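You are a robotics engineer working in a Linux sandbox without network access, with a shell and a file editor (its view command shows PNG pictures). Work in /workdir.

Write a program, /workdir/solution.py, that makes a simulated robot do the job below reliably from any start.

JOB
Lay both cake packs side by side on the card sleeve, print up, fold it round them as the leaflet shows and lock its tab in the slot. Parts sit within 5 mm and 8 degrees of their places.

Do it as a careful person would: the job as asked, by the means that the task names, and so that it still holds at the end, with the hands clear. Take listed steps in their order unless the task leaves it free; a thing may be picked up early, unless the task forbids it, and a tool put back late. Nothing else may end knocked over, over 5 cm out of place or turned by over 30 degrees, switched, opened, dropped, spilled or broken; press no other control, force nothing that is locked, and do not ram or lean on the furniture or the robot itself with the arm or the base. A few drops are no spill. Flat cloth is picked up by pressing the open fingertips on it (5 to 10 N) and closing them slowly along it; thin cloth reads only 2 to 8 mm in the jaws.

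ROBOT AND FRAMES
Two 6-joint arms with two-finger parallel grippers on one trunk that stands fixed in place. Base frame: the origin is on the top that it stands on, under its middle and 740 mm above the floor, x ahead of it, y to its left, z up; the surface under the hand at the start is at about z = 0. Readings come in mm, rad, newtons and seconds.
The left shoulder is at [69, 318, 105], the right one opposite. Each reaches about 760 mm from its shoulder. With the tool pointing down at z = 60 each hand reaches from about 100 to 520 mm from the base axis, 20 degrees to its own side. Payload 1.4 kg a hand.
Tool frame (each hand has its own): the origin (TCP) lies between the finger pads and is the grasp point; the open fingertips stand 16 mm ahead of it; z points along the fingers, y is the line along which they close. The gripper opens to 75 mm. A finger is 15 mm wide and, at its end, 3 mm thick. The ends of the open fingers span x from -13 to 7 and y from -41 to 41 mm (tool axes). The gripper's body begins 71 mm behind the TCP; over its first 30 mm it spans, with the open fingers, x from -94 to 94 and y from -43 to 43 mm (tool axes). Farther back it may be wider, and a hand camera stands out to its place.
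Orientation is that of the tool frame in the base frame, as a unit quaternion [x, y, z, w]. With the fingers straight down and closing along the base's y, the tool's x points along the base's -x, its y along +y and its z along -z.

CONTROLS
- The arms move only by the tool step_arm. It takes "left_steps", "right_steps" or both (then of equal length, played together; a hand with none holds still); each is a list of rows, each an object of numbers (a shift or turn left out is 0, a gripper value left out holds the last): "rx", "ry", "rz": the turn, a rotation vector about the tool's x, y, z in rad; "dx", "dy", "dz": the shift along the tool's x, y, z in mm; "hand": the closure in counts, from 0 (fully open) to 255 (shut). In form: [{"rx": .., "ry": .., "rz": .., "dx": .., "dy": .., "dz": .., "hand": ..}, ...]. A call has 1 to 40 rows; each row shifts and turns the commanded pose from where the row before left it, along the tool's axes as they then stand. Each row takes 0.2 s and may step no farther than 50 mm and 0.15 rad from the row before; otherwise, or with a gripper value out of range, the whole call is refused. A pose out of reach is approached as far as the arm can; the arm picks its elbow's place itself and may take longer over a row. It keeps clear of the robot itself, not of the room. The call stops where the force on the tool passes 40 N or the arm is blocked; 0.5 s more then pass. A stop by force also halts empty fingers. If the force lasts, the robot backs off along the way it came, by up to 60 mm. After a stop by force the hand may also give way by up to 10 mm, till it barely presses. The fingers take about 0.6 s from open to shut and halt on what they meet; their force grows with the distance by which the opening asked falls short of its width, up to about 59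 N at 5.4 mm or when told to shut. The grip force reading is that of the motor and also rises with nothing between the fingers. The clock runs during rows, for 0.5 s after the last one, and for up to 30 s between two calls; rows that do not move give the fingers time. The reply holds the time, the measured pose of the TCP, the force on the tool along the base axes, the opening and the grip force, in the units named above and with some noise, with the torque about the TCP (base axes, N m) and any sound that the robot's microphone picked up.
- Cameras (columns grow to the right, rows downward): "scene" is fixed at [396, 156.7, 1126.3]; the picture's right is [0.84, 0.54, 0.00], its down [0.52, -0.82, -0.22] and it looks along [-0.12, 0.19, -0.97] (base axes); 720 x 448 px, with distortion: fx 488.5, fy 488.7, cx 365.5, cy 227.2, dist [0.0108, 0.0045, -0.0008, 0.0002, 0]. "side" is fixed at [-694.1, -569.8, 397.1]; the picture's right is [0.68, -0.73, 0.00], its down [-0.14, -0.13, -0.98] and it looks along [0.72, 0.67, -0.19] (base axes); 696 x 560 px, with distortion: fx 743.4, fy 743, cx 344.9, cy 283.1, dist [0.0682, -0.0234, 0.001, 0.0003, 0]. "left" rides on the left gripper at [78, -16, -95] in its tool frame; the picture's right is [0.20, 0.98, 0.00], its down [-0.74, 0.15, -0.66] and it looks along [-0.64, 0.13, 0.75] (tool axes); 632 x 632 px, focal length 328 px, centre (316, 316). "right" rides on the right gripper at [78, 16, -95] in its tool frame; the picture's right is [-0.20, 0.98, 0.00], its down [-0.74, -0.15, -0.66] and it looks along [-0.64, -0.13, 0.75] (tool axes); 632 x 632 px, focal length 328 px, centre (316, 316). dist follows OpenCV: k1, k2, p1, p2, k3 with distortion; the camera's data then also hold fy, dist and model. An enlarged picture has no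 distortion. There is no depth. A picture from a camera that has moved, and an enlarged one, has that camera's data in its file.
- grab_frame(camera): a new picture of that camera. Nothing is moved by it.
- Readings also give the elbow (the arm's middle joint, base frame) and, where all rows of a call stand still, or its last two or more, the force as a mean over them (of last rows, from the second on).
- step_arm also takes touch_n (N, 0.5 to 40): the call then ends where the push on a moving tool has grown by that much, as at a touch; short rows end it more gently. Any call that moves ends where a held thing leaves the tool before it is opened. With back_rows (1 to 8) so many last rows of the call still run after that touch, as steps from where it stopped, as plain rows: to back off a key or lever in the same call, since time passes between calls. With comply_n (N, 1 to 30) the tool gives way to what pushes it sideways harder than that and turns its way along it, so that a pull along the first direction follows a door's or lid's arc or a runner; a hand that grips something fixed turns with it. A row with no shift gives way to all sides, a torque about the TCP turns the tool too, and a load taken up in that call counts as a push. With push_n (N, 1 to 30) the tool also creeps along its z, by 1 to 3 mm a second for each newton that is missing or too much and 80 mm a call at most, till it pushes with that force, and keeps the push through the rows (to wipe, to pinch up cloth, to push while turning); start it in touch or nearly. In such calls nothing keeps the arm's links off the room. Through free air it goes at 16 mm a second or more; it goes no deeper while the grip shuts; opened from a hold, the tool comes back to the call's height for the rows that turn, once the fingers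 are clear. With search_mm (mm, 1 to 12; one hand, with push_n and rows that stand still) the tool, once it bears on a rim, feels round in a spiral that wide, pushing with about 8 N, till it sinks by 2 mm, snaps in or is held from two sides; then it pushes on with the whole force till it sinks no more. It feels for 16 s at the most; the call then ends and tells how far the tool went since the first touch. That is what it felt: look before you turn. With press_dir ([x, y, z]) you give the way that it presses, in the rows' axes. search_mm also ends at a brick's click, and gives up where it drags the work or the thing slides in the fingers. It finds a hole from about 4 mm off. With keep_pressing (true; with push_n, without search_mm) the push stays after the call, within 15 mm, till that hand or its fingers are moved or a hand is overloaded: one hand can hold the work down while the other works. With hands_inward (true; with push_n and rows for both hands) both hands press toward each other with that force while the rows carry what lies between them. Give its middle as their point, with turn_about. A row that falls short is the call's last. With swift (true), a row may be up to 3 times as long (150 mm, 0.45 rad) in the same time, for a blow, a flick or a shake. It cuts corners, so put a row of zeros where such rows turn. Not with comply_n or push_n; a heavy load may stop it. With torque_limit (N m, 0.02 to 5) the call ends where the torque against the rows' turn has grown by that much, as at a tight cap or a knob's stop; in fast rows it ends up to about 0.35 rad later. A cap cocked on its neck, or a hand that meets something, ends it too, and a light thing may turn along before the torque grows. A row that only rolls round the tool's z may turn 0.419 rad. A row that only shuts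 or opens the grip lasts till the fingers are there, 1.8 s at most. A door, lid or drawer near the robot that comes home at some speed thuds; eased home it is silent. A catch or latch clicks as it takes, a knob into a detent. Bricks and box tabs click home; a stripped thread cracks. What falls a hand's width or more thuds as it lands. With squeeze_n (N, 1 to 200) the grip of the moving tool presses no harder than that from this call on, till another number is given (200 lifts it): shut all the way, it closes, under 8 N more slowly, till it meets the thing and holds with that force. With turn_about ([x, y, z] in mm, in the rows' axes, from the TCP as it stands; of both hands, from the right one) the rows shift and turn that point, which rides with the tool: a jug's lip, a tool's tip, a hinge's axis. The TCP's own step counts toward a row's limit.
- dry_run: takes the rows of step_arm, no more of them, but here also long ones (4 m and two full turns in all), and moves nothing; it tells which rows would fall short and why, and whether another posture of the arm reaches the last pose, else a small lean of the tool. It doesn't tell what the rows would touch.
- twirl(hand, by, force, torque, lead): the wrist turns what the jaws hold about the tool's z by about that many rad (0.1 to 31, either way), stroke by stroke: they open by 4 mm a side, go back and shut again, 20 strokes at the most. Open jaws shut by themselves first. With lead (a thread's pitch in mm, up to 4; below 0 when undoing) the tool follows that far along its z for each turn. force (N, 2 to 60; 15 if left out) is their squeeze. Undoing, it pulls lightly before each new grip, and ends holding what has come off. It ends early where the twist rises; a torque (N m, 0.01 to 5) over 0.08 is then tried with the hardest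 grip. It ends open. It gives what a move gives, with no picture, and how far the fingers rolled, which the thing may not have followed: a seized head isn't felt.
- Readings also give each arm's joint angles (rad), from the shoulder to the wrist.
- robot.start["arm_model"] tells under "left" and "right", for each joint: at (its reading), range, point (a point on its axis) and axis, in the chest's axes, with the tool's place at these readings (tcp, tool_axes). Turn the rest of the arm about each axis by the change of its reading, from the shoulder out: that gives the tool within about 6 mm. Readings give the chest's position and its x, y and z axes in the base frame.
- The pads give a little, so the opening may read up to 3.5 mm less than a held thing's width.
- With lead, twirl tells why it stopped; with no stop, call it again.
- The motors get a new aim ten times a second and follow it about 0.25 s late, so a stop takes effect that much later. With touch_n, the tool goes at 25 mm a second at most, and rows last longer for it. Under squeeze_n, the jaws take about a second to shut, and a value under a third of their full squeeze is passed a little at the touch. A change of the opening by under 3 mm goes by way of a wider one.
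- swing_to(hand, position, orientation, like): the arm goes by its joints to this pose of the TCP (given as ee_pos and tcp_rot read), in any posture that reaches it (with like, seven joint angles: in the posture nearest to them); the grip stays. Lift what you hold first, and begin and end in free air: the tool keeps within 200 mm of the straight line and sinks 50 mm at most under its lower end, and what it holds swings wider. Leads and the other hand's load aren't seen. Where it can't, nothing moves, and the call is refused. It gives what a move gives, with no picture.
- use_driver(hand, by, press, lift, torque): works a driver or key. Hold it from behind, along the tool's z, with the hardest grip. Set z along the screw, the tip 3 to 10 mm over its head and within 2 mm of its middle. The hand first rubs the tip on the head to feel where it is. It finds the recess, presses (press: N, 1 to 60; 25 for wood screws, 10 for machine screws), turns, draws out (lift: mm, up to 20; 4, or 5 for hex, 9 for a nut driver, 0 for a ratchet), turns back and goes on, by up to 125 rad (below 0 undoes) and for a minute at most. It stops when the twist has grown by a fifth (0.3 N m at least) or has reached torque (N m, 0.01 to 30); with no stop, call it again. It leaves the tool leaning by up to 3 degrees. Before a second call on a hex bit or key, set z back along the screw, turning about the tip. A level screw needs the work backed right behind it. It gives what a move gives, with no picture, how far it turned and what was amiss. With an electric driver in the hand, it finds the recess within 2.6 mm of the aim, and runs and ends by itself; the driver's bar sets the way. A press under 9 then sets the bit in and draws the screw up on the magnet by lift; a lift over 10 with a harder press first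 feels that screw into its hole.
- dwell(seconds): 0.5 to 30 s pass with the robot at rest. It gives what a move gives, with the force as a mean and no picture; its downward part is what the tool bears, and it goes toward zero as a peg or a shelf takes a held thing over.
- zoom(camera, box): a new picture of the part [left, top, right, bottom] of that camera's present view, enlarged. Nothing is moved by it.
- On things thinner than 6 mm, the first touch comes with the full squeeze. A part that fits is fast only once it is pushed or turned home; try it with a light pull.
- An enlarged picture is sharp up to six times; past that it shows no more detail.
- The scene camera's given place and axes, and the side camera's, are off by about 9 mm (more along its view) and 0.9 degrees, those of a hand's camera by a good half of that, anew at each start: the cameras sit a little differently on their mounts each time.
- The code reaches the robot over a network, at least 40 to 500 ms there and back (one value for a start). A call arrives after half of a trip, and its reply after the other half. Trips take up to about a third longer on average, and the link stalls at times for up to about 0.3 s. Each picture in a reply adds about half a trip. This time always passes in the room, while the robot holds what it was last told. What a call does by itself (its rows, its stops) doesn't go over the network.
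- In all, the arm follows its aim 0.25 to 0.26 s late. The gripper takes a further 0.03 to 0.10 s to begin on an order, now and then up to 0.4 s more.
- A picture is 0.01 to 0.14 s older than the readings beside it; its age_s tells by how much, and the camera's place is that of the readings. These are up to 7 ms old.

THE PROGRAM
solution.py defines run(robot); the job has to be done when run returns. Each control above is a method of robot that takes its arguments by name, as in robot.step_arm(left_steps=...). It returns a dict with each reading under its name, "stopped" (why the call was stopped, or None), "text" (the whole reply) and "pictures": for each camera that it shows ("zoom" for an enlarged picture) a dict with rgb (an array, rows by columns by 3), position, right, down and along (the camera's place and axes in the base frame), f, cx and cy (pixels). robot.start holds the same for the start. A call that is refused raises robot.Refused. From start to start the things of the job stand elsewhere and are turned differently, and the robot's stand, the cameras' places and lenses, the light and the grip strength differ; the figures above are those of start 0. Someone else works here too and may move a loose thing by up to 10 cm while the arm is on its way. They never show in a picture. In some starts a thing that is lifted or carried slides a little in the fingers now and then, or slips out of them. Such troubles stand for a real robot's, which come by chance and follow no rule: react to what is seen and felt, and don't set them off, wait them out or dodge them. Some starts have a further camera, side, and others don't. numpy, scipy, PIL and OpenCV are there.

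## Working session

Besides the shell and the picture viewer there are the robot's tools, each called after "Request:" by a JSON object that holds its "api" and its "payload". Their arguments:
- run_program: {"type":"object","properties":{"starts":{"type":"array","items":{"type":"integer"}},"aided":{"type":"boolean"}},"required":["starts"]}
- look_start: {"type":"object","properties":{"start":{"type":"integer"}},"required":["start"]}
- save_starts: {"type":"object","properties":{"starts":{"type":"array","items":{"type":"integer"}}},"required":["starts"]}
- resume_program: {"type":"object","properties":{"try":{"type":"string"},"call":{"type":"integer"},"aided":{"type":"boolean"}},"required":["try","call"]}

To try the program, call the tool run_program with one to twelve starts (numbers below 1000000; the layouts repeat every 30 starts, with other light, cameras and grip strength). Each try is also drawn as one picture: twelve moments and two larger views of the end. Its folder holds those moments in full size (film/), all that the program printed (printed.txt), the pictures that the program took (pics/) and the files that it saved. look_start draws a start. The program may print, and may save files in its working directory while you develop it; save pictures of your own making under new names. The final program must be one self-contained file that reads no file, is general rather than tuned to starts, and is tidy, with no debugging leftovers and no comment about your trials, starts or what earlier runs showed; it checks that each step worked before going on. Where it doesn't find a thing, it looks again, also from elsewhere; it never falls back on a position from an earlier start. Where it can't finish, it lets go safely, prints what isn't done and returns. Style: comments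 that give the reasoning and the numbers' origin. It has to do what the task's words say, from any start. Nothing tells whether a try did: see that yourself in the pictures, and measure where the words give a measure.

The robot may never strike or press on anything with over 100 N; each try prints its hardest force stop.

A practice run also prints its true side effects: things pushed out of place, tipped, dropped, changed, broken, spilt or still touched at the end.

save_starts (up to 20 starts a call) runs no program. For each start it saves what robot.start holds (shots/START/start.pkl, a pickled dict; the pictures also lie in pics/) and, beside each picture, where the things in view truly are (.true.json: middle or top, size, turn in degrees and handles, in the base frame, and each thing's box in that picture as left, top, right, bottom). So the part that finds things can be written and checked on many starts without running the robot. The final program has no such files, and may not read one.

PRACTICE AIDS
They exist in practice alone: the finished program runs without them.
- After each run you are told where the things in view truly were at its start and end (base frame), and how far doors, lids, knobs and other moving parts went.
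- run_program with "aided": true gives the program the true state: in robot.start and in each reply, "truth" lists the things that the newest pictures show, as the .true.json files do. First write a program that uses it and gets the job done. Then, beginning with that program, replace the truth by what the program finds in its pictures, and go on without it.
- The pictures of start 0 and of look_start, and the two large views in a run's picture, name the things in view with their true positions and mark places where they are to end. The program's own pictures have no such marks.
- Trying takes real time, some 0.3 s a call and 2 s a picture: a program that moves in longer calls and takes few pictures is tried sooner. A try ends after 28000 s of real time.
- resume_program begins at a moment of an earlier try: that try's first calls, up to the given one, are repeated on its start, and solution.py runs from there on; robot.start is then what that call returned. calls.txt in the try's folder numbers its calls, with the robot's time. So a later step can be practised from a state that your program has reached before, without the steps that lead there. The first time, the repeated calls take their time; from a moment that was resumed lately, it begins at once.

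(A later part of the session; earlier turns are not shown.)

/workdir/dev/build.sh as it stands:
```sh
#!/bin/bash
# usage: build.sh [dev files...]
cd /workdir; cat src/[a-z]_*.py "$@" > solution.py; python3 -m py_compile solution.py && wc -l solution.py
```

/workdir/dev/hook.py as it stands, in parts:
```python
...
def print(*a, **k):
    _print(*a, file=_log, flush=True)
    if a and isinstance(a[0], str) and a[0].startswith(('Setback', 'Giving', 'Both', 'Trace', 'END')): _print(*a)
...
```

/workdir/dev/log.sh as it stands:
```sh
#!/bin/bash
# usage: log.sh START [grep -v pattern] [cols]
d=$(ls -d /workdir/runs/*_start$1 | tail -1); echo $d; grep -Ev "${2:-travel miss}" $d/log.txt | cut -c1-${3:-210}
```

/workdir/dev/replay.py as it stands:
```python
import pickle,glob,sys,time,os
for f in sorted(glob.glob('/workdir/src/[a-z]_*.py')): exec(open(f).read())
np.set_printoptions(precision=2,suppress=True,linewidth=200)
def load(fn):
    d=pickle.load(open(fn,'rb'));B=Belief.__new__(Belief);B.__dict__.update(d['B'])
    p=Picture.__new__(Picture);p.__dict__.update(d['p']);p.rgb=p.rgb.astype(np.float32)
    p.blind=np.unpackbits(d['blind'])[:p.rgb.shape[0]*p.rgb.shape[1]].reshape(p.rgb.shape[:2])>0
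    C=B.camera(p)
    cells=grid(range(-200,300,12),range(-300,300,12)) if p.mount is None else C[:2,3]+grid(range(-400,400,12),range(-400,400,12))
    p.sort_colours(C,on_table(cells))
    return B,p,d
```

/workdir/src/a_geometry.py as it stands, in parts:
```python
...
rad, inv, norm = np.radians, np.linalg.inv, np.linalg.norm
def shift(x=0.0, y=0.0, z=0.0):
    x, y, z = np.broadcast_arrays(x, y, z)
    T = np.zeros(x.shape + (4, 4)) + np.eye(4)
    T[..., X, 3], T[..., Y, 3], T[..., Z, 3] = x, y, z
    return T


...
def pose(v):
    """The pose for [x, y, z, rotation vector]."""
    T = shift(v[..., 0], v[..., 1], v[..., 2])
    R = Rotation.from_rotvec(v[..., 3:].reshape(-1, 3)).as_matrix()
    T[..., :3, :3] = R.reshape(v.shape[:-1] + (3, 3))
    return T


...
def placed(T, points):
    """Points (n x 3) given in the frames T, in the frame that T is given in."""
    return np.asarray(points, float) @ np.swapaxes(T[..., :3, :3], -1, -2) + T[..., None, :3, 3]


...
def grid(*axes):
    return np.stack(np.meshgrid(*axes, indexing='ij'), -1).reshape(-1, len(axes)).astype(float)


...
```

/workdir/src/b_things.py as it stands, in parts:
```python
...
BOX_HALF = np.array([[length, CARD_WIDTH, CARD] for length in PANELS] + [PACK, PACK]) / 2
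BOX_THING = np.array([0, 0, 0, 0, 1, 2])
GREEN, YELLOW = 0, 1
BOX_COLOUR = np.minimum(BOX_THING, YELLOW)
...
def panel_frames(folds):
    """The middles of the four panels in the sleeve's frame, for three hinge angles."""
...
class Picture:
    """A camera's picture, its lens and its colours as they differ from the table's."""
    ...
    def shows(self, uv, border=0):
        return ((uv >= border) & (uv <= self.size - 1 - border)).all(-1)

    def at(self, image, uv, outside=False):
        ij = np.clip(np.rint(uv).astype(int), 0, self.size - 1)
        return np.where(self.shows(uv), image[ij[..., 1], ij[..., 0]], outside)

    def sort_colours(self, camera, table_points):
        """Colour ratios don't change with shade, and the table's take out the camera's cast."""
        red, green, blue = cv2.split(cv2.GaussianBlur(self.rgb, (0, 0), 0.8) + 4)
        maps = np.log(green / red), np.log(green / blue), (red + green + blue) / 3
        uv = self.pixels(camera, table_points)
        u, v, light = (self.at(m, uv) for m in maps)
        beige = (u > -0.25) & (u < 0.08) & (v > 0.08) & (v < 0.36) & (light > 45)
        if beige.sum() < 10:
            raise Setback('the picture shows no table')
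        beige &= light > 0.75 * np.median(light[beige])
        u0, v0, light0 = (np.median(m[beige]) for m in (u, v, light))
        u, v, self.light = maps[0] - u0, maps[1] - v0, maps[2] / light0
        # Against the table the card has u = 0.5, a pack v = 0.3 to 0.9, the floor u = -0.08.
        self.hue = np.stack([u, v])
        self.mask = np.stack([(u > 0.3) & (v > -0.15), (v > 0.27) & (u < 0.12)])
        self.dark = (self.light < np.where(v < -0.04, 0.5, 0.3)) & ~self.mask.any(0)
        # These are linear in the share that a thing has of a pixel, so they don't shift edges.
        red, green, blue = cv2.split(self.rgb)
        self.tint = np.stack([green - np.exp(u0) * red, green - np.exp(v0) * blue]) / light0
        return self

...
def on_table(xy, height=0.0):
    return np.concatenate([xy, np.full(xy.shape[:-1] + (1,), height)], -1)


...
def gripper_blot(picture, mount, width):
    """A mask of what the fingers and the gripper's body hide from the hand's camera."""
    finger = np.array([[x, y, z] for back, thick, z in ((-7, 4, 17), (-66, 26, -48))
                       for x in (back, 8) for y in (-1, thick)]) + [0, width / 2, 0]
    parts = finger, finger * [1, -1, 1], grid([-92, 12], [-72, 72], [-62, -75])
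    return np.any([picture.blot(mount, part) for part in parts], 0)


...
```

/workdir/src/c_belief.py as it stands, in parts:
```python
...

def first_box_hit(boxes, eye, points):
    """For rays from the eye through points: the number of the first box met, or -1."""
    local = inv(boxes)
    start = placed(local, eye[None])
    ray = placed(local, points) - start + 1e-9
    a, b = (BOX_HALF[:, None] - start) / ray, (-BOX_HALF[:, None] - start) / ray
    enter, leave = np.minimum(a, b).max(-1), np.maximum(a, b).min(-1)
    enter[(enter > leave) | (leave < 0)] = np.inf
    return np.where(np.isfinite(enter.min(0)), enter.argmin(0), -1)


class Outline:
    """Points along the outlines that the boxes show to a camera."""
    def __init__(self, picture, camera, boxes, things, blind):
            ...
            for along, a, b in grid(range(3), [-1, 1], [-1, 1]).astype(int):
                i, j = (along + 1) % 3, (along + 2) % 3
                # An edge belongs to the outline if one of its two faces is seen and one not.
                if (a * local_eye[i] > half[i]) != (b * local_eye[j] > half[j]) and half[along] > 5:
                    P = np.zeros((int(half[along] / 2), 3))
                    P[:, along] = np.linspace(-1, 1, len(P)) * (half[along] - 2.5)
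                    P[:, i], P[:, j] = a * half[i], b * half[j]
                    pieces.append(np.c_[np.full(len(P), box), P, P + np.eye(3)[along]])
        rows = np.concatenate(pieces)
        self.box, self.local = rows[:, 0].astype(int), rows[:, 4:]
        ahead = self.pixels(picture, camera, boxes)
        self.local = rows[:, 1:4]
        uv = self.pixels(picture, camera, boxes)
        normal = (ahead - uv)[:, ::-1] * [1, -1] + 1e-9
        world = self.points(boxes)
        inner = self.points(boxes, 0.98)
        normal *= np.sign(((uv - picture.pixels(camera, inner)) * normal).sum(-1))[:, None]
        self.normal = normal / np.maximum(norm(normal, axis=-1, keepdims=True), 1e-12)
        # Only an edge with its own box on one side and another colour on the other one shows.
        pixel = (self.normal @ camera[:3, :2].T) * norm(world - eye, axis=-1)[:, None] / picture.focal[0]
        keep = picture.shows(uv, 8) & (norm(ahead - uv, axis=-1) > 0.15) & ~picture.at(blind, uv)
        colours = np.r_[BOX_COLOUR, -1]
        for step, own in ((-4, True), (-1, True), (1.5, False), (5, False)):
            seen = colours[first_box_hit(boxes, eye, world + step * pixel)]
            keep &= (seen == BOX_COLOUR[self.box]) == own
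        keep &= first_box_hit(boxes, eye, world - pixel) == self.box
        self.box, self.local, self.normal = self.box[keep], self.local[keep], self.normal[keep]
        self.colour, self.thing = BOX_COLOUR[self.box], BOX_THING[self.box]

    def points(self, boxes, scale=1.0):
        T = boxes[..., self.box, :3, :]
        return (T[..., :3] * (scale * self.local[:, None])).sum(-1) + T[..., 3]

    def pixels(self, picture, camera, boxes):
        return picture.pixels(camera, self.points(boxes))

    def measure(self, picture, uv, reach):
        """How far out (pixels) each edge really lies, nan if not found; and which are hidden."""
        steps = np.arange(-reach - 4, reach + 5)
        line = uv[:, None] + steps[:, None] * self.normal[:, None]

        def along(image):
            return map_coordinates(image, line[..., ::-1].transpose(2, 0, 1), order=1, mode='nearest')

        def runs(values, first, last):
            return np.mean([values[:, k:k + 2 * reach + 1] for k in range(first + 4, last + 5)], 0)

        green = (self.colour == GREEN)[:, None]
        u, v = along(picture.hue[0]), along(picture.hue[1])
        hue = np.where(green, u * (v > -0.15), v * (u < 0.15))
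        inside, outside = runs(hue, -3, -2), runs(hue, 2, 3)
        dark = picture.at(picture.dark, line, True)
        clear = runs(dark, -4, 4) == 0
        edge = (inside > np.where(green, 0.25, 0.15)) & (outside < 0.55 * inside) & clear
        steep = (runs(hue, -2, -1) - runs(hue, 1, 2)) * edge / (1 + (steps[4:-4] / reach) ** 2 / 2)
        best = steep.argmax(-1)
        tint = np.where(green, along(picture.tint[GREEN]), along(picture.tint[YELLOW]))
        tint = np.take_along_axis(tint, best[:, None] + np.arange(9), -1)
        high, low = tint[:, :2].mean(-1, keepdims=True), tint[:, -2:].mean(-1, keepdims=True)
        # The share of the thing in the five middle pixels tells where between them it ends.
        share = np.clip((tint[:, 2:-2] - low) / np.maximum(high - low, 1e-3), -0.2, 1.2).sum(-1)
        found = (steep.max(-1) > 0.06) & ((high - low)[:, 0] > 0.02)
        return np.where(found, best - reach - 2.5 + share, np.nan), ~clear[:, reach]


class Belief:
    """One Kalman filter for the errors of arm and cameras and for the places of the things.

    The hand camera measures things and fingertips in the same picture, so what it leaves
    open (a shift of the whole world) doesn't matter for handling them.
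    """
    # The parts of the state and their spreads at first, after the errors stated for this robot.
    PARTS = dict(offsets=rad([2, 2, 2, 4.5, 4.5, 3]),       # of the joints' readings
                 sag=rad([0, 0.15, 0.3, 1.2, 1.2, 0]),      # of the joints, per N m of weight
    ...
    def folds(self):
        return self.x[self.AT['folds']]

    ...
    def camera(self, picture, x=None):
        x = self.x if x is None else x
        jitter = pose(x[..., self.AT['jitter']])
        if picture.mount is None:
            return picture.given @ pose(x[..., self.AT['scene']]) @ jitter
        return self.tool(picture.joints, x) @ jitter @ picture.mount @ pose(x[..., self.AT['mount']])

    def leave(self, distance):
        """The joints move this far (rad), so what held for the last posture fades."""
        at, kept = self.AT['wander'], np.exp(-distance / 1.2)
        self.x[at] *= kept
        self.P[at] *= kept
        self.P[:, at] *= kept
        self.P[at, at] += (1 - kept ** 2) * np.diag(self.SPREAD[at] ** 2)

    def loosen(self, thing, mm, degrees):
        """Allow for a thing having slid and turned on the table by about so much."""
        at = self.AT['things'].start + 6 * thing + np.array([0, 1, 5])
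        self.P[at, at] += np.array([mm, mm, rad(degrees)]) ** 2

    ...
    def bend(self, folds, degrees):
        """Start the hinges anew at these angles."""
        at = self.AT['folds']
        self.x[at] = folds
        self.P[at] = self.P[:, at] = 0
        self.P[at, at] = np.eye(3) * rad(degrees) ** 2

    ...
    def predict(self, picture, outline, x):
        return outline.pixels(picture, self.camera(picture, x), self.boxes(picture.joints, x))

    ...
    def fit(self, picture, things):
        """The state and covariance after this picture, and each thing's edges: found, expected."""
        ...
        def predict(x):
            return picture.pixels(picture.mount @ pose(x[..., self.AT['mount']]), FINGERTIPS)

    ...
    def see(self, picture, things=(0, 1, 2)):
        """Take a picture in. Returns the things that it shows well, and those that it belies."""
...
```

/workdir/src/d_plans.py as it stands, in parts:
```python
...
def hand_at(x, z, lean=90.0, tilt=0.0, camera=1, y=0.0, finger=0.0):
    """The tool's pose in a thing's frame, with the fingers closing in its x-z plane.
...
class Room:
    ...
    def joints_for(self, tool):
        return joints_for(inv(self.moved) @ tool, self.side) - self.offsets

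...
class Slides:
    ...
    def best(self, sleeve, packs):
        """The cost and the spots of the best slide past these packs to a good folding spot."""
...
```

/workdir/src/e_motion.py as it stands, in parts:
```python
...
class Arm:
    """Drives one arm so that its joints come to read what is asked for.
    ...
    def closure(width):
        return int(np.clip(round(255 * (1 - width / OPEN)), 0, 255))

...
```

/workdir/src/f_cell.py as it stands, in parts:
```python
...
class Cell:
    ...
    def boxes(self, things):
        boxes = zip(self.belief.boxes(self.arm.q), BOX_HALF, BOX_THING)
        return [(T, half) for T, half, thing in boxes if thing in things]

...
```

View /workdir/view/a.jpg

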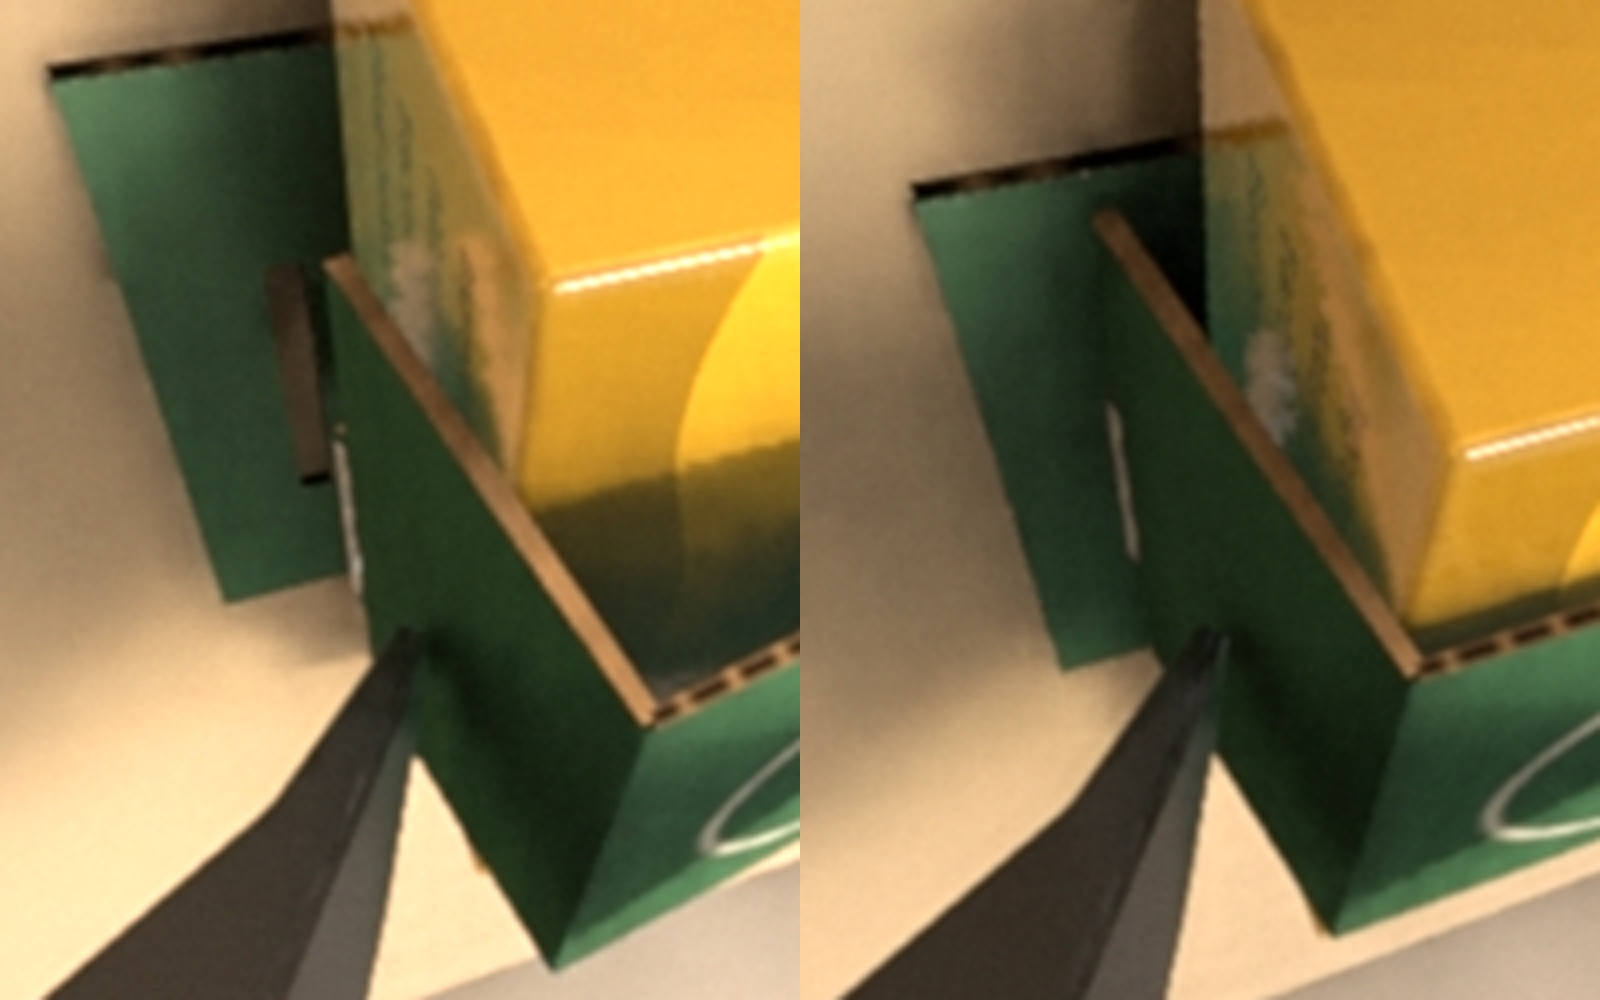

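```bash
cd /workdir && cat > dev/e24.py <<'EOF'

import pickle
np.set_printoptions(precision=1, suppress=True, linewidth=220)
_log=open('log.txt','w')
def state(r):
    T={t['name']:t for t in r.get('truth') or []}
    f=np.array([T['card sleeve '+k]['now'] for k in ('side wall','top panel','tab wall')])
    P=panel_frames(rad(f))[3]; tip=(P@shift(23.5))[[0,2],3]; h=(P@shift(-20.5))[[0,2],3]
    return f,tip,f"f{f} hinge{h} tongue{tip} S{T['card sleeve']['centre'][:2]} F{r.get('left_contact_force')} w{r.get('left_grip_width')} p{r.get('left_ee_pos')} {'CLICK' if 'click' in r['text'] else ''}"
def run(robot):
    R=hand_at(0,0,117,30,1)[:3,:3]; W=[48.3]; last=[None]; data=[]
    def rows(*ds): return [dict(zip(('dx','dy','dz'),(R.T@np.array(d,float)).tolist())) for d in ds]
    def go(tag,*ds,w=None,pic=False):
        rs=rows(*ds)
        if w: W[0]=w; rs[0]['hand']=Arm.closure(w)
        r=robot.step_arm(left_steps=rs); last[0]=state(r); print(tag,last[0][2],file=_log,flush=True)
        if pic:
            g=robot.grab_frame(camera='left'); d=dict(g['pictures']['left']); d['rgb']=np.asarray(d['rgb'],'B')
            data.append(dict(tag=tag,pic=d,truth=g['truth'],width=r['left_grip_width'])); pickle.dump(data,open('data.pkl','wb'))
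        return 'click' in r['text']
    go('start',(0,0,0),pic=True)
    go('hover',*[(0,0,-5)]*2,pic=True)
    for i,target in enumerate(TARGETS):
        for k in range(3):
            e=target-last[0][1][0]
            if abs(e)<0.5: break
            go(f'{i} steer {target}',(0,0,0),(0,0,0),w=W[0]-np.clip(e/1.3,-4,4),pic=k==0)
        c=go(f'{i} land',*[(0,0,-4)]*2,pic=True); n=2
        while not c and last[0][1][1]>2.4 and n<5: c=go(f'{i} land',(0,0,-4)); n+=1
        if not c: c=go(f'{i} press',(0,0,-4)); n+=1
        if c: break
        go(f'{i} up',*[(0,0,4)]*5)
        go(f'{i} hover',*[(0,0,-4)]*(5-n)+[(0,0,0)],pic=True)
    go('end',(0,0,0),pic=True)
    print(last[0][2])
TARGETS=[-41,-42,-42.7,-43.4,-44.1,-44.8,-45.5,-46.2,-47]
EOF
dev/build.sh dev/e24.py
```

```text
1830 solution.py
```

Request:
{"api": "resume_program", "payload": {"try": "034_start29", "call": 206, "aided": true}}

```text
start 29: the program ran to its end; ended at 544 s after 88 calls; force stops 0; side effects: sleeve top is still touched; picture: runs/036_start29/film.png
truly, at the start (base frame, mm): card sleeve middle [228.0, 286.0, 1.0], turned -135.0 degrees; cake pack middle [390.0, 533.0, 20.0], turned 119.0 degrees; cake pack middle [517.0, 381.0, 20.0], turned 135.0 degrees; twin pack leaflet middle [391.0, 76.0, 133.0], turned -137.0 degrees; card sleeve side wall middle [170.0, 228.0, 1.0], turned to -0.0 degrees (shut 90.0, open 0.0)
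truly, at the end (base frame, mm): card sleeve middle [436.0, 529.0, 1.0], turned 125.0 degrees; cake pack middle [445.0, 516.0, 22.0], turned 35.0 degrees; cake pack middle [418.0, 558.0, 22.0], turned -145.0 degrees; card sleeve tab wall middle [461.0, 493.0, 23.0], turned to 83.4 degrees (shut 90.0, open 0.0); card sleeve top panel middle [429.0, 539.0, 44.0], turned to 97.1 degrees (shut 90.0, open 0.0); card sleeve side wall middle [400.0, 581.0, 23.0], turned to 82.8 degrees (shut 90.0, open 0.0); twin pack leaflet middle [391.0, 76.0, 133.0], turned -137.0 degrees
truly, parts that move: card sleeve side wall turns from 90 (shut) to 0 (open) degrees: -0 at the start, -0 to 83.4 on the way, 82.8 at the end; card sleeve tab wall turns from 90 (shut) to 0 (open) degrees: 85.9 at the start, 81.7 to 90.9 on the way, 83.4 at the end; card sleeve top panel turns from 90 (shut) to 0 (open) degrees: 89.4 at the start, 89.4 to 97.1 on the way, 97.1 at the end
f[82.8 97.1 83.4] hinge[-40.9  44.4] tongue[-46.1   0.7] S[436.0, 529.0] F[0.2, -0.9, 3.2] w19.8 p[438.4, 476.8, 69.7]
```

```bash
cd /workdir; dev/log.sh 29 xxxx 200
```

```text
/workdir/runs/036_start29
start f[82.1 89.4 85.9] hinge[-39.2  60. ] tongue[-48.8  17. ] S[430.0, 501.0] F[0.8, -0.1, -0.5] w48.2 p[442.2, 472.9, 75.0] 
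hover f[82.3 92.8 81.8] hinge[-40.2  53.3] tongue[-50.1  10.5] S[430.0, 501.0] F[0.4, 0.4, 1.8] w48.2 p[442.9, 473.5, 70.1] 
0 steer -41 f[82.3 95.3 86.2] hinge[-40.5  48.7] tongue[-45.2   4.9] S[429.0, 502.0] F[2.4, 0.1, 0.3] w44.3 p[441.9, 474.4, 67.7] 
0 steer -41 f[83.1 95.1 90.8] hinge[-41.1  47.6] tongue[-41.9   3.6] S[429.0, 502.0] F[0.9, 0.8, 0.7] w41.0 p[441.8, 474.8, 67.7] 
0 steer -41 f[83.1 95.2 90.8] hinge[-41.1  47.5] tongue[-41.8   3.5] S[429.0, 502.0] F[-0.1, 0.2, 1.5] w41.0 p[441.7, 474.8, 67.7] 
0 land f[83.1 96.  90. ] hinge[-41.1  46. ] tongue[-41.8   2. ] S[429.0, 503.0] F[-0.1, -0.7, 4.1] w41.4 p[442.1, 475.4, 65.6] 
0 press f[83.  96.1 90. ] hinge[-41.1  46. ] tongue[-41.8   2. ] S[430.0, 504.0] F[0.5, -1.0, 4.6] w41.4 p[443.0, 476.8, 65.2] 
0 up f[82.7 94.8 88.7] hinge[-40.8  48.9] tongue[-43.7   5. ] S[428.0, 505.0] F[-0.3, 0.1, 0.3] w41.0 p[439.9, 475.1, 69.1] 
0 hover f[82.5 95.9 85.9] hinge[-40.7  47.2] tongue[-45.    3.4] S[428.0, 505.0] F[0.7, -0.5, 1.0] w41.0 p[440.4, 475.6, 67.0] 
1 steer -42 f[83.4 95.6 90.9] hinge[-41.4  46.2] tongue[-41.4   2.2] S[428.0, 505.0] F[-0.1, -0.7, -0.3] w38.2 p[440.5, 475.2, 67.0] 
1 steer -42 f[83.4 95.6 90.9] hinge[-41.4  46.2] tongue[-41.4   2.2] S[428.0, 505.0] F[-0.1, -0.1, 0.3] w38.2 p[440.5, 475.2, 66.9] 
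1 steer -42 f[83.4 95.6 90.9] hinge[-41.4  46.2] tongue[-41.4   2.2] S[428.0, 505.0] F[0.5, -0.7, 0.4] w38.2 p[440.5, 475.2, 66.9] 
1 land f[83.2 95.9 90.5] hinge[-41.2  46. ] tongue[-41.5   2. ] S[428.0, 506.0] F[-0.4, -1.3, 3.9] w38.5 p[440.7, 475.9, 65.9] 
1 press f[83.2 95.9 90.5] hinge[-41.2  46. ] tongue[-41.5   2. ] S[429.0, 506.0] F[0.5, -1.9, 7.0] w38.5 p[441.3, 476.7, 65.4] 
1 up f[82.4 95.6 85.9] hinge[-40.6  47.9] tongue[-45.2   4.2] S[428.0, 507.0] F[-0.4, -0.1, -0.6] w38.2 p[439.9, 475.6, 69.3] 
1 hover f[83.  96.9 83.7] hinge[-41.1  44.5] tongue[-46.    0.7] S[428.0, 507.0] F[0.5, 0.0, 1.1] w38.2 p[440.1, 475.6, 66.1] CLICK
2 steer -42.7 f[82.9 96.9 83.7] hinge[-41.   44.6] tongue[-46.    0.9] S[428.0, 508.0] F[-0.3, 0.2, 0.2] w36.7 p[440.0, 475.8, 66.4] 
2 steer -42.7 f[82.9 96.9 83.7] hinge[-41.   44.6] tongue[-46.    0.9] S[427.0, 511.0] F[0.4, -0.1, 0.3] w34.2 p[439.9, 477.2, 67.1] 
2 steer -42.7 f[82.9 96.9 83.7] hinge[-41.   44.6] tongue[-46.    0.9] S[427.0, 512.0] F[0.6, -0.1, 0.2] w31.3 p[440.0, 477.3, 67.8] 
2 land f[82.9 96.9 83.7] hinge[-41.   44.6] tongue[-46.    0.9] S[427.0, 512.0] F[-1.0, -2.2, 4.5] w31.3 p[440.2, 477.8, 66.8] 
2 press f[82.9 96.9 83.7] hinge[-41.   44.6] tongue[-46.    0.9] S[427.0, 513.0] F[0.6, -1.5, 5.6] w31.7 p[440.7, 478.7, 66.0] 
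2 up f[82.9 96.9 83.7] hinge[-41.   44.6] tongue[-46.    0.9] S[427.0, 513.0] F[0.8, -0.1, -1.1] w31.3 p[437.8, 476.4, 70.4] 
2 hover f[82.9 96.9 83.7] hinge[-41.   44.6] tongue[-46.    0.9] S[427.0, 513.0] F[1.4, -0.5, 1.7] w31.3 p[439.4, 476.6, 67.5] 
3 steer -43.4 f[82.9 96.9 83.7] hinge[-41.   44.6] tongue[-46.    0.9] S[428.0, 512.0] F[0.5, -0.8, 1.8] w30.2 p[439.3, 477.0, 67.8] 
3 steer -43.4 f[82.9 96.9 83.7] hinge[-41.   44.6] tongue[-46.    0.9] S[427.0, 516.0] F[0.3, -0.4, 0.6] w27.4 p[440.0, 476.9, 69.2] 
3 steer -43.4 f[82.9 96.9 83.6] hinge[-41.   44.6] tongue[-46.1   0.9] S[428.0, 515.0] F[-0.9, -0.7, 1.0] w25.9 p[439.8, 477.7, 68.9] 
3 land f[82.9 96.9 83.6] hinge[-41.   44.6] tongue[-46.1   0.9] S[428.0, 515.0] F[-0.9, -1.9, 3.4] w25.9 p[439.8, 477.9, 67.6] 
3 press f[82.9 97.  83.6] hinge[-41.   44.5] tongue[-46.    0.7] S[428.0, 516.0] F[-0.7, -1.8, 4.4] w25.9 p[440.7, 479.0, 67.4] 
3 up f[82.8 97.  83.6] hinge[-40.9  44.6] tongue[-46.    0.9] S[428.0, 516.0] F[-0.8, -1.1, 0.3] w25.6 p[438.4, 476.9, 71.4] 
3 hover f[82.9 97.  83.6] hinge[-41.   44.5] tongue[-46.    0.7] S[428.0, 516.0] F[0.1, -0.2, 0.7] w25.6 p[440.7, 477.2, 68.9] 
4 steer -44.1 f[82.9 97.  83.6] hinge[-41.   44.5] tongue[-46.    0.7] S[428.0, 516.0] F[1.3, 0.4, 0.8] w24.1 p[440.7, 477.1, 69.2] 
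4 steer -44.1 f[82.9 97.  83.6] hinge[-41.   44.5] tongue[-46.    0.7] S[428.0, 518.0] F[1.9, -0.5, 0.8] w22.3 p[441.0, 478.3, 69.8] 
4 steer -44.1 f[82.9 97.  83.6] hinge[-41.   44.5] tongue[-46.    0.7] S[428.0, 518.0] F[1.3, -0.9, 1.5] w21.2 p[441.4, 478.1, 70.0] 
4 land f[82.9 97.  83.6] hinge[-41.   44.5] tongue[-46.    0.7] S[429.0, 518.0] F[-0.9, -1.8, 4.4] w21.2 p[441.3, 478.0, 69.1] 
4 press f[82.9 97.  83.6] hinge[-41.   44.5] tongue[-46.    0.7] S[429.0, 518.0] F[0.1, -2.3, 5.9] w21.2 p[441.5, 479.2, 68.4] 
4 up f[82.9 97.  83.6] hinge[-41.   44.5] tongue[-46.    0.7] S[429.0, 518.0] F[-0.8, -0.2, -0.8] w21.2 p[439.1, 476.9, 70.7] 
4 hover f[82.9 97.  83.6] hinge[-41.   44.5] tongue[-46.    0.7] S[429.0, 518.0] F[0.3, -0.4, 1.6] w21.2 p[439.8, 476.9, 69.6] 
5 steer -44.8 f[82.9 97.  83.6] hinge[-41.   44.5] tongue[-46.    0.7] S[429.0, 518.0] F[0.0, -0.9, 1.7] w20.9 p[439.7, 477.1, 69.7] 
5 steer -44.8 f[82.9 97.  83.6] hinge[-41.   44.5] tongue[-46.    0.7] S[428.0, 519.0] F[0.6, 0.7, 0.7] w19.8 p[440.1, 477.4, 70.2] 
5 steer -44.8 f[82.9 97.  83.6] hinge[-41.   44.5] tongue[-46.    0.7] S[429.0, 519.0] F[0.7, -0.6, 2.6] w18.7 p[440.4, 477.4, 70.5] 
5 land f[82.9 97.  83.6] hinge[-41.   44.5] tongue[-46.    0.7] S[429.0, 519.0] F[-1.1, -0.6, 4.7] w19.1 p[440.4, 477.9, 69.3] 
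5 press f[82.9 97.  83.6] hinge[-41.   44.5] tongue[-46.    0.7] S[430.0, 521.0] F[0.0, -2.0, 7.0] w19.1 p[441.1, 479.0, 68.7] 
5 up f[82.9 97.  83.6] hinge[-41.   44.5] tongue[-46.    0.7] S[429.0, 520.0] F[-0.1, -0.1, -0.1] w18.7 p[438.8, 476.9, 70.9] 
5 hover f[82.9 97.  83.6] hinge[-41.   44.5] tongue[-46.    0.7] S[429.0, 520.0] F[0.6, -0.6, 1.5] w18.7 p[439.0, 477.2, 70.0] 
6 land f[82.9 97.  83.6] hinge[-41.   44.5] tongue[-46.    0.7] S[430.0, 522.0] F[-1.2, -1.6, 5.2] w18.7 p[439.7, 478.2, 69.3] 
6 press f[82.9 97.  83.6] hinge[-41.   44.5] tongue[-46.    0.7] S[431.0, 523.0] F[-0.7, -1.5, 7.2] w18.7 p[440.6, 479.1, 68.7] 
6 up f[82.8 97.  83.5] hinge[-40.9  44.6] tongue[-46.1   0.9] S[431.0, 523.0] F[1.6, -0.1, -0.3] w18.7 p[437.5, 476.5, 71.3] 
6 hover f[82.8 97.  83.5] hinge[-40.9  44.6] tongue[-46.1   0.9] S[431.0, 523.0] F[0.1, -0.5, 1.5] w18.7 p[437.9, 476.2, 70.2] 
7 land f[82.9 97.  83.5] hinge[-41.   44.5] tongue[-46.1   0.7] S[433.0, 525.0] F[-0.8, -1.5, 4.5] w18.7 p[439.6, 478.2, 69.3] 
7 press f[82.9 97.  83.5] hinge[-41.   44.5] tongue[-46.1   0.7] S[434.0, 526.0] F[-1.8, -1.4, 6.7] w18.7 p[440.3, 479.2, 68.7] 
7 up f[82.8 97.  83.5] hinge[-40.9  44.6] tongue[-46.1   0.9] S[434.0, 526.0] F[-0.7, 1.1, 0.4] w18.7 p[438.3, 476.5, 71.1] 
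7 hover f[82.8 97.  83.5] hinge[-40.9  44.6] tongue[-46.1   0.9] S[434.0, 526.0] F[-0.4, -0.3, 2.6] w18.7 p[439.2, 476.2, 70.2] 
8 steer -47 f[82.8 97.  83.5] hinge[-40.9  44.6] tongue[-46.1   0.9] S[434.0, 526.0] F[0.1, 0.3, 1.7] w18.7 p[439.2, 476.2, 70.2] 
8 steer -47 f[82.8 97.  83.5] hinge[-40.9  44.6] tongue[-46.1   0.9] S[434.0, 526.0] F[0.0, -0.4, 1.8] w19.8 p[439.3, 476.3, 69.9] 
8 steer -47 f[82.8 97.  83.5] hinge[-40.9  44.6] tongue[-46.1   0.9] S[434.0, 526.0] F[-0.8, 0.1, 1.1] w19.8 p[439.3, 476.3, 69.9] 
8 land f[82.9 97.  83.5] hinge[-41.   44.5] tongue[-46.1   0.7] S[435.0, 527.0] F[0.0, -2.9, 5.4] w20.2 p[440.1, 477.9, 68.9] 
8 press f[82.8 97.1 83.5] hinge[-40.9  44.4] tongue[-46.    0.7] S[436.0, 529.0] F[-0.9, -0.8, 5.2] w20.2 p[441.3, 479.1, 68.4] 
8 up f[82.8 97.1 83.4] hinge[-40.9  44.4] tongue[-46.1   0.7] S[436.0, 529.0] F[-2.5, 0.2, -0.3] w19.8 p[438.3, 475.8, 70.9] 
8 hover f[82.8 97.1 83.4] hinge[-40.9  44.4] tongue[-46.1   0.7] S[436.0, 529.0] F[0.7, -1.0, 4.3] w19.8 p[438.4, 476.8, 69.8] 
end f[82.8 97.1 83.4] hinge[-40.9  44.4] tongue[-46.1   0.7] S[436.0, 529.0] F[0.2, -0.9, 3.2] w19.8 p[438.4, 476.8, 69.7] 
```

```bash
cd /workdir && git status 2>/dev/null | head -2; mkdir -p bak && cp -r src bak/src_1430 && cat > dev/t_lock.py <<'EOF'
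exec(open('/workdir/dev/replay.py').read())
data=pickle.load(open('/workdir/runs/036_start29/data.pkl','rb'))
B,p0,d0=load('/workdir/runs/034_start29/see195.pkl')
B.see(p0)
def tongue(f): return (panel_frames(f)[3]@shift(23.5))[[0,2],3]
def overlay(B,p,k=3):
    im=cv2.resize(p.rgb[...,::-1].astype('B'),None,fx=k,fy=k,interpolation=cv2.INTER_CUBIC)
    o=Outline(p,B.camera(p),B.boxes(p.joints),(0,1,2),p.blind); uv=B.predict(p,o,B.x); out,h=o.measure(p,uv,3)
    for a,b,c,n in zip(uv,out,h,o.normal):
        cv2.circle(im,tuple(np.int32((a+.5)*k)),2,(255,0,0) if c and not abs(b)<2.4 else (0,255,0) if abs(b)<2.4 else (0,0,255),-1)
    return im[40*k:400*k,120*k:620*k]
q=p0.joints; ims=[]
B.bend(rad([83,91,84]),4)
for i,d in enumerate(data[:12]):
    p=Picture(d['pic']);p.mount=p0.mount;p.joints=joints_for(p.given@inv(p.mount),1)
    B.leave(norm(p.joints-q));q=p.joints
    C=B.camera(p);p.sort_colours(C,on_table(np.array([400,480])+grid(range(-200,100,12),range(-200,100,12))))
    p.blind=gripper_blot(p,p.mount@pose(B.x[Belief.AT['mount']]),d['width'])
    for t in range(3): B.loosen(t,2,1)
    B.bend(B.folds().copy(),4)
    t0=time.process_time();fit=B.fit(p,(0,1,2));r=B.see(p)
    T={t['name']:t for t in d['truth']};f=rad([T['card sleeve '+k]['now'] for k in ('side wall','top panel','tab wall')])
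    J=np.array([(tongue(B.folds()+1e-4*e)-tongue(B.folds()))/1e-4 for e in np.eye(3)]);at=Belief.AT['folds']
    print(d['tag'].ljust(12),r,fit[2],fit[3],np.degrees(B.folds()).round(1),np.degrees(f),'tongue',tongue(B.folds()),tongue(f),'err',tongue(B.folds())-tongue(f),'sd',np.sqrt(np.diag(J.T@B.P[at,at]@J)),'swell',fit[0][Belief.AT['swell']])
    ims.append(overlay(B,p))
cv2.imwrite('/workdir/view/a.jpg',ims[int(sys.argv[1]) if len(sys.argv)>1 else 1])
EOF
python3 dev/t_lock.py
```

```text
start        ({0, 2}, set()) [84 13 24] [97 27 26] [79.3 92.5 81.9] [82.1 89.4 85.9] tongue [-49.58  16.83] [-48.83  17.05] err [-0.74 -0.21] sd [0.25 0.55] swell [-0.28 -0.05]
hover        ({0, 2}, set()) [92 14 25] [102  30  26] [80.5 95.2 80. ] [82.3 92.8 81.7] tongue [-49.79   9.4 ] [-50.21  10.5 ] err [ 0.42 -1.1 ] sd [0.4  0.51] swell [-0.19 -0.16]
0 steer -41  ({0, 2}, set()) [86 15 24] [99 25 25] [79.2 98.6 84.3] [82.3 95.3 86.2] tongue [-44.23   4.29] [-45.22   4.94] err [ 0.99 -0.65] sd [1.03 0.47] swell [-0.13 -0.06]
0 land       ({0, 2}, set()) [84 13 25] [97 24 26] [ 79.  100.2  84.3] [83.1 96.  90. ] tongue [-43.05   1.46] [-41.84   1.97] err [-1.21 -0.51] sd [3.19 0.57] swell [-0.27  0.01]
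0 hover      ({0, 2}, set()) [85 15 25] [95 17 26] [79.1 99.5 83.3] [82.5 95.9 85.8] tongue [-44.33   2.9 ] [-45.11   3.44] err [ 0.78 -0.53] sd [1.13 0.45] swell [-0.14  0.05]
1 steer -42  ({0, 1, 2}, set()) [84 19 25] [94 19 26] [ 79.  100.3  83.3] [83.4 95.6 90.9] tongue [-43.77   1.57] [-41.45   2.18] err [-2.32 -0.61] sd [3.18 0.57] swell [-0.12  0.11]
1 land       ({0, 1, 2}, set()) [84 17 25] [91 19 26] [ 79.  100.3  82.8] [83.2 95.9 90.5] tongue [-44.14   1.49] [-41.53   1.97] err [-2.61 -0.48] sd [1.47 0.43] swell [-0.26  0.01]
1 hover      ({0, 1, 2}, set()) [80 17 27] [88 18 27] [ 77.7 102.5  82.8] [83.  96.9 83.7] tongue [-42.49  -0.4 ] [-45.99   0.74] err [ 3.5  -1.14] sd [3.21 0.55] swell [-0.08  0.12]
2 steer -42.7 ({0, 1, 2}, set()) [81 20 28] [89 22 28] [ 76.7 103.5  82.8] [82.9 96.9 83.7] tongue [-41.79  -0.55] [-45.99   0.92] err [ 4.2  -1.47] sd [3.22 0.54] swell [-0.03  0.09]
2 land       ({0, 1, 2}, set()) [83 19 27] [92 19 27] [80.7 99.7 79.5] [82.9 96.9 83.7] tongue [-47.11   0.12] [-45.99   0.92] err [-1.12 -0.8 ] sd [0.47 0.38] swell [-0.4  -0.01]
2 hover      ({0, 1, 2}, set()) [84 17 27] [94 18 27] [81.2 99.2 77.1] [82.9 96.9 83.7] tongue [-49.21   0.29] [-45.99   0.92] err [-3.22 -0.63] sd [1.4  0.52] swell [-0.22 -0.04]
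3 steer -43.4 ({0, 1, 2}, set()) [85 19 27] [97 20 27] [ 80.2 100.1  73.2] [82.9 96.9 83.7] tongue [-51.47   1.08] [-45.99   0.92] err [-5.47  0.16] sd [1.68 0.71] swell [-0.15  0.02]
```

```bash
cd /workdir && python3 - <<'EOF'
import re
s=open('src/c_belief.py').read()
old=s[s.index('def first_box_hit'):s.index('        rows = np.concatenate(pieces)')]
new='''def first_hit(boxes, eye, points):
    """For rays from the eye through points: the first box met and its colour there, or -1."""
    local = inv(boxes)
    start = placed(local, eye[None])
    ray = placed(local, points) - start + 1e-9
    a, b = (BOX_HALF[:, None] - start) / ray, (-BOX_HALF[:, None] - start) / ray
    enter, leave = np.minimum(a, b), np.maximum(a, b).min(-1)
    face, enter = enter.argmax(-1), enter.max(-1)
    enter[(enter > leave) | (leave < 0)] = np.inf
    box = np.where(np.isfinite(enter.min(0)), enter.argmin(0), -1)
    # The card's cut edges are brown.
    cut = (BOX_COLOUR[box] == GREEN) & (np.choose(box.clip(0), face) != Z)
    return box, np.where(cut | (box < 0), -1, BOX_COLOUR[box])


class Outline:
    """Points along the outlines of the green and the yellow that the boxes show to a camera."""

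    def __init__(self, picture, camera, boxes, things, blind):
        eye, pieces = camera[:3, 3], []
        for box in np.flatnonzero(np.isin(BOX_THING, things)):
            half, local_eye = BOX_HALF[box], placed(inv(boxes[box]), [eye])[0]
            # An edge belongs to the outline if just one of its two faces shows the colour.
            facing = np.abs(local_eye) > half
            facing[:Z] &= BOX_COLOUR[box] == YELLOW
            faces = np.sign(local_eye) * facing
            for along, a, b in grid(range(3), [-1, 1], [-1, 1]).astype(int):
                i, j = (along + 1) % 3, (along + 2) % 3
                if (a == faces[i]) != (b == faces[j]):
                    P = np.zeros((int(half[along] / 2), 3))
                    P[:, along] = np.linspace(-1, 1, len(P)) * (half[along] - 2.5)
                    P[:, i], P[:, j] = a * half[i], b * half[j]
                    pieces.append(np.c_[np.full(len(P), box), P, P + np.eye(3)[along]])
'''
s=s.replace(old,new)
old=s[s.index('        rows = np.concatenate(pieces)'):s.index('    def points(self, boxes')]
new='''        rows = np.concatenate(pieces)
        self.box, local = rows[:, 0].astype(int), rows[:, 1:4]
        self.colour = BOX_COLOUR[self.box]
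        inward = np.where(self.colour[:, None] == GREEN, [0.98, 0.98, 1], 0.98)
        uv, ahead, inner = (picture.pixels(camera, self.points(boxes, P))
                            for P in (local, rows[:, 4:], local * inward))
        normal = (ahead - uv)[:, ::-1] * [1, -1] + 1e-9
        normal *= np.sign(((uv - inner) * normal).sum(-1))[:, None]
        normal /= np.maximum(norm(normal, axis=-1, keepdims=True), 1e-12)
        # Only an edge with its own box on one side and another colour on the other one shows.
        world = self.points(boxes, local)
        pixel = (normal @ camera[:3, :2].T) * norm(world - eye, axis=-1)[:, None] / picture.focal[0]
        keep = picture.shows(uv, 8) & (norm(ahead - uv, axis=-1) > 0.15) & ~picture.at(blind, uv)
        for step, own in ((-4, True), (-1, True), (1, False), (2, False), (3, False)):
            box, colour = first_hit(boxes, eye, world + step * pixel)
            keep &= ((colour == self.colour) == own) & ((box == self.box) | (step != -1))
        self.box, self.local, self.normal = self.box[keep], local[keep], normal[keep]
        self.colour, self.thing = BOX_COLOUR[self.box], BOX_THING[self.box]

'''
s=s.replace(old,new)
s=s.replace('''    def points(self, boxes, scale=1.0):
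        T = boxes[..., self.box, :3, :]
        return (T[..., :3] * (scale * self.local[:, None])).sum(-1) + T[..., 3]

    def pixels(self, picture, camera, boxes):
        return picture.pixels(camera, self.points(boxes))
''','''    def points(self, boxes, local):
        T = boxes[..., self.box, :3, :]
        return (T[..., :3] * local[:, None]).sum(-1) + T[..., 3]

    def pixels(self, picture, camera, boxes):
        return picture.pixels(camera, self.points(boxes, self.local))
''')
old=s[s.index("        tint = np.take_along_axis"):s.index("class Belief")]
new='''        tint = np.take_along_axis(tint, best[:, None] + np.arange(1, 8), -1)
        high, low = tint[:, :2].mean(-1, keepdims=True), tint[:, -2:].mean(-1, keepdims=True)
        # The share of the thing in the three middle pixels tells where between them it ends.
        share = np.clip((tint[:, 2:-2] - low) / np.maximum(high - low, 1e-3), -0.2, 1.2).sum(-1)
        found = (steep.max(-1) > 0.06) & ((high - low)[:, 0] > 0.02)
        return np.where(found, best - reach - 1.5 + share, np.nan), ~clear[:, reach]


'''
s=s.replace(old,new)
open('src/c_belief.py','w').write(s)
s=open('src/b_things.py').read()
s=s.replace('''        self.dark = (self.light < np.where(v < -0.04, 0.5, 0.3)) & ~self.mask.any(0)
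''','''        # The robot's parts are dark; so are the card's cut edges, but those are thin.
        dark = (self.light < np.where(v < -0.04, 0.5, 0.3)) & ~self.mask.any(0)
        self.dark = cv2.morphologyEx(dark.astype(np.uint8), cv2.MORPH_OPEN, np.ones((5, 5))) > 0
''')
open('src/b_things.py','w').write(s)
EOF
python3 dev/t_lock.py
```

```text
start        ({0, 1, 2}, set()) [109  19  26] [147  21  27] [81.9 89.4 85.1] [82.1 89.4 85.9] tongue [-49.36  17.57] [-48.83  17.05] err [-0.53  0.53] sd [0.17 0.28] swell [-0.18  0.04]
hover        ({0, 1, 2}, set()) [107  17  26] [142  22  27] [82.  92.9 80.8] [82.3 92.8 81.7] tongue [-50.75  11.03] [-50.21  10.5 ] err [-0.54  0.53] sd [0.17 0.23] swell [-0.18 -0.04]
0 steer -41  ({0, 1, 2}, set()) [108  18  27] [146  20  27] [81.8 95.6 85.2] [82.3 95.3 86.2] tongue [-45.73   5.26] [-45.22   4.94] err [-0.51  0.32] sd [0.16 0.19] swell [-0.19  0.08]
0 land       ({0, 1, 2}, set()) [105  18  27] [143  18  27] [82.5 96.4 89.2] [83.1 96.  90. ] tongue [-42.15   2.27] [-41.84   1.97] err [-0.31  0.3 ] sd [0.2  0.17] swell [-0.29  0.06]
0 hover      ({0, 1, 2}, set()) [107  18  25] [144  19  26] [82.1 96.1 84.9] [82.5 95.9 85.8] tongue [-45.61   3.84] [-45.11   3.44] err [-0.49  0.41] sd [0.18 0.18] swell [-0.17  0.06]
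1 steer -42  ({0, 1, 2}, set()) [105  18  26] [143  19  26] [83.  95.9 90. ] [83.4 95.6 90.9] tongue [-41.94   2.4 ] [-41.45   2.18] err [-0.5   0.22] sd [0.2  0.16] swell [-0.15  0.07]
1 land       ({0, 1, 2}, set()) [106  19  27] [144  19  27] [82.7 96.3 89.7] [83.2 95.9 90.5] tongue [-41.9    2.12] [-41.53   1.97] err [-0.37  0.14] sd [0.2  0.15] swell [-0.26  0.07]
1 hover      ({0, 1, 2}, set()) [105  19  26] [140  20  27] [82.5 97.2 82.5] [83.  96.9 83.7] tongue [-46.68   1.17] [-45.99   0.74] err [-0.69  0.43] sd [0.26 0.17] swell [-0.12  0.05]
2 steer -42.7 ({0, 1, 2}, set()) [102  18  26] [137  18  27] [82.5 97.2 82.4] [82.9 96.9 83.7] tongue [-46.82   1.23] [-45.99   0.92] err [-0.83  0.31] sd [0.26 0.17] swell [-0.1   0.01]
2 land       ({0, 1, 2}, set()) [104  20  27] [137  21  27] [82.6 97.3 82.7] [82.9 96.9 83.7] tongue [-46.51   0.95] [-45.99   0.92] err [-0.52  0.03] sd [0.29 0.16] swell [-0.32  0.02]
2 hover      ({0, 1, 2}, set()) [103  20  27] [136  20  27] [82.5 97.3 82.1] [82.9 96.9 83.7] tongue [-46.94   1.12] [-45.99   0.92] err [-0.94  0.2 ] sd [0.24 0.17] swell [-0.12 -0.06]
3 steer -43.4 ({0, 1, 2}, set()) [103  17  26] [136  19  27] [82.6 97.2 82.3] [82.9 96.9 83.7] tongue [-46.83   1.12] [-45.99   0.92] err [-0.84  0.2 ] sd [0.27 0.18] swell [-0.02  0.01]
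```

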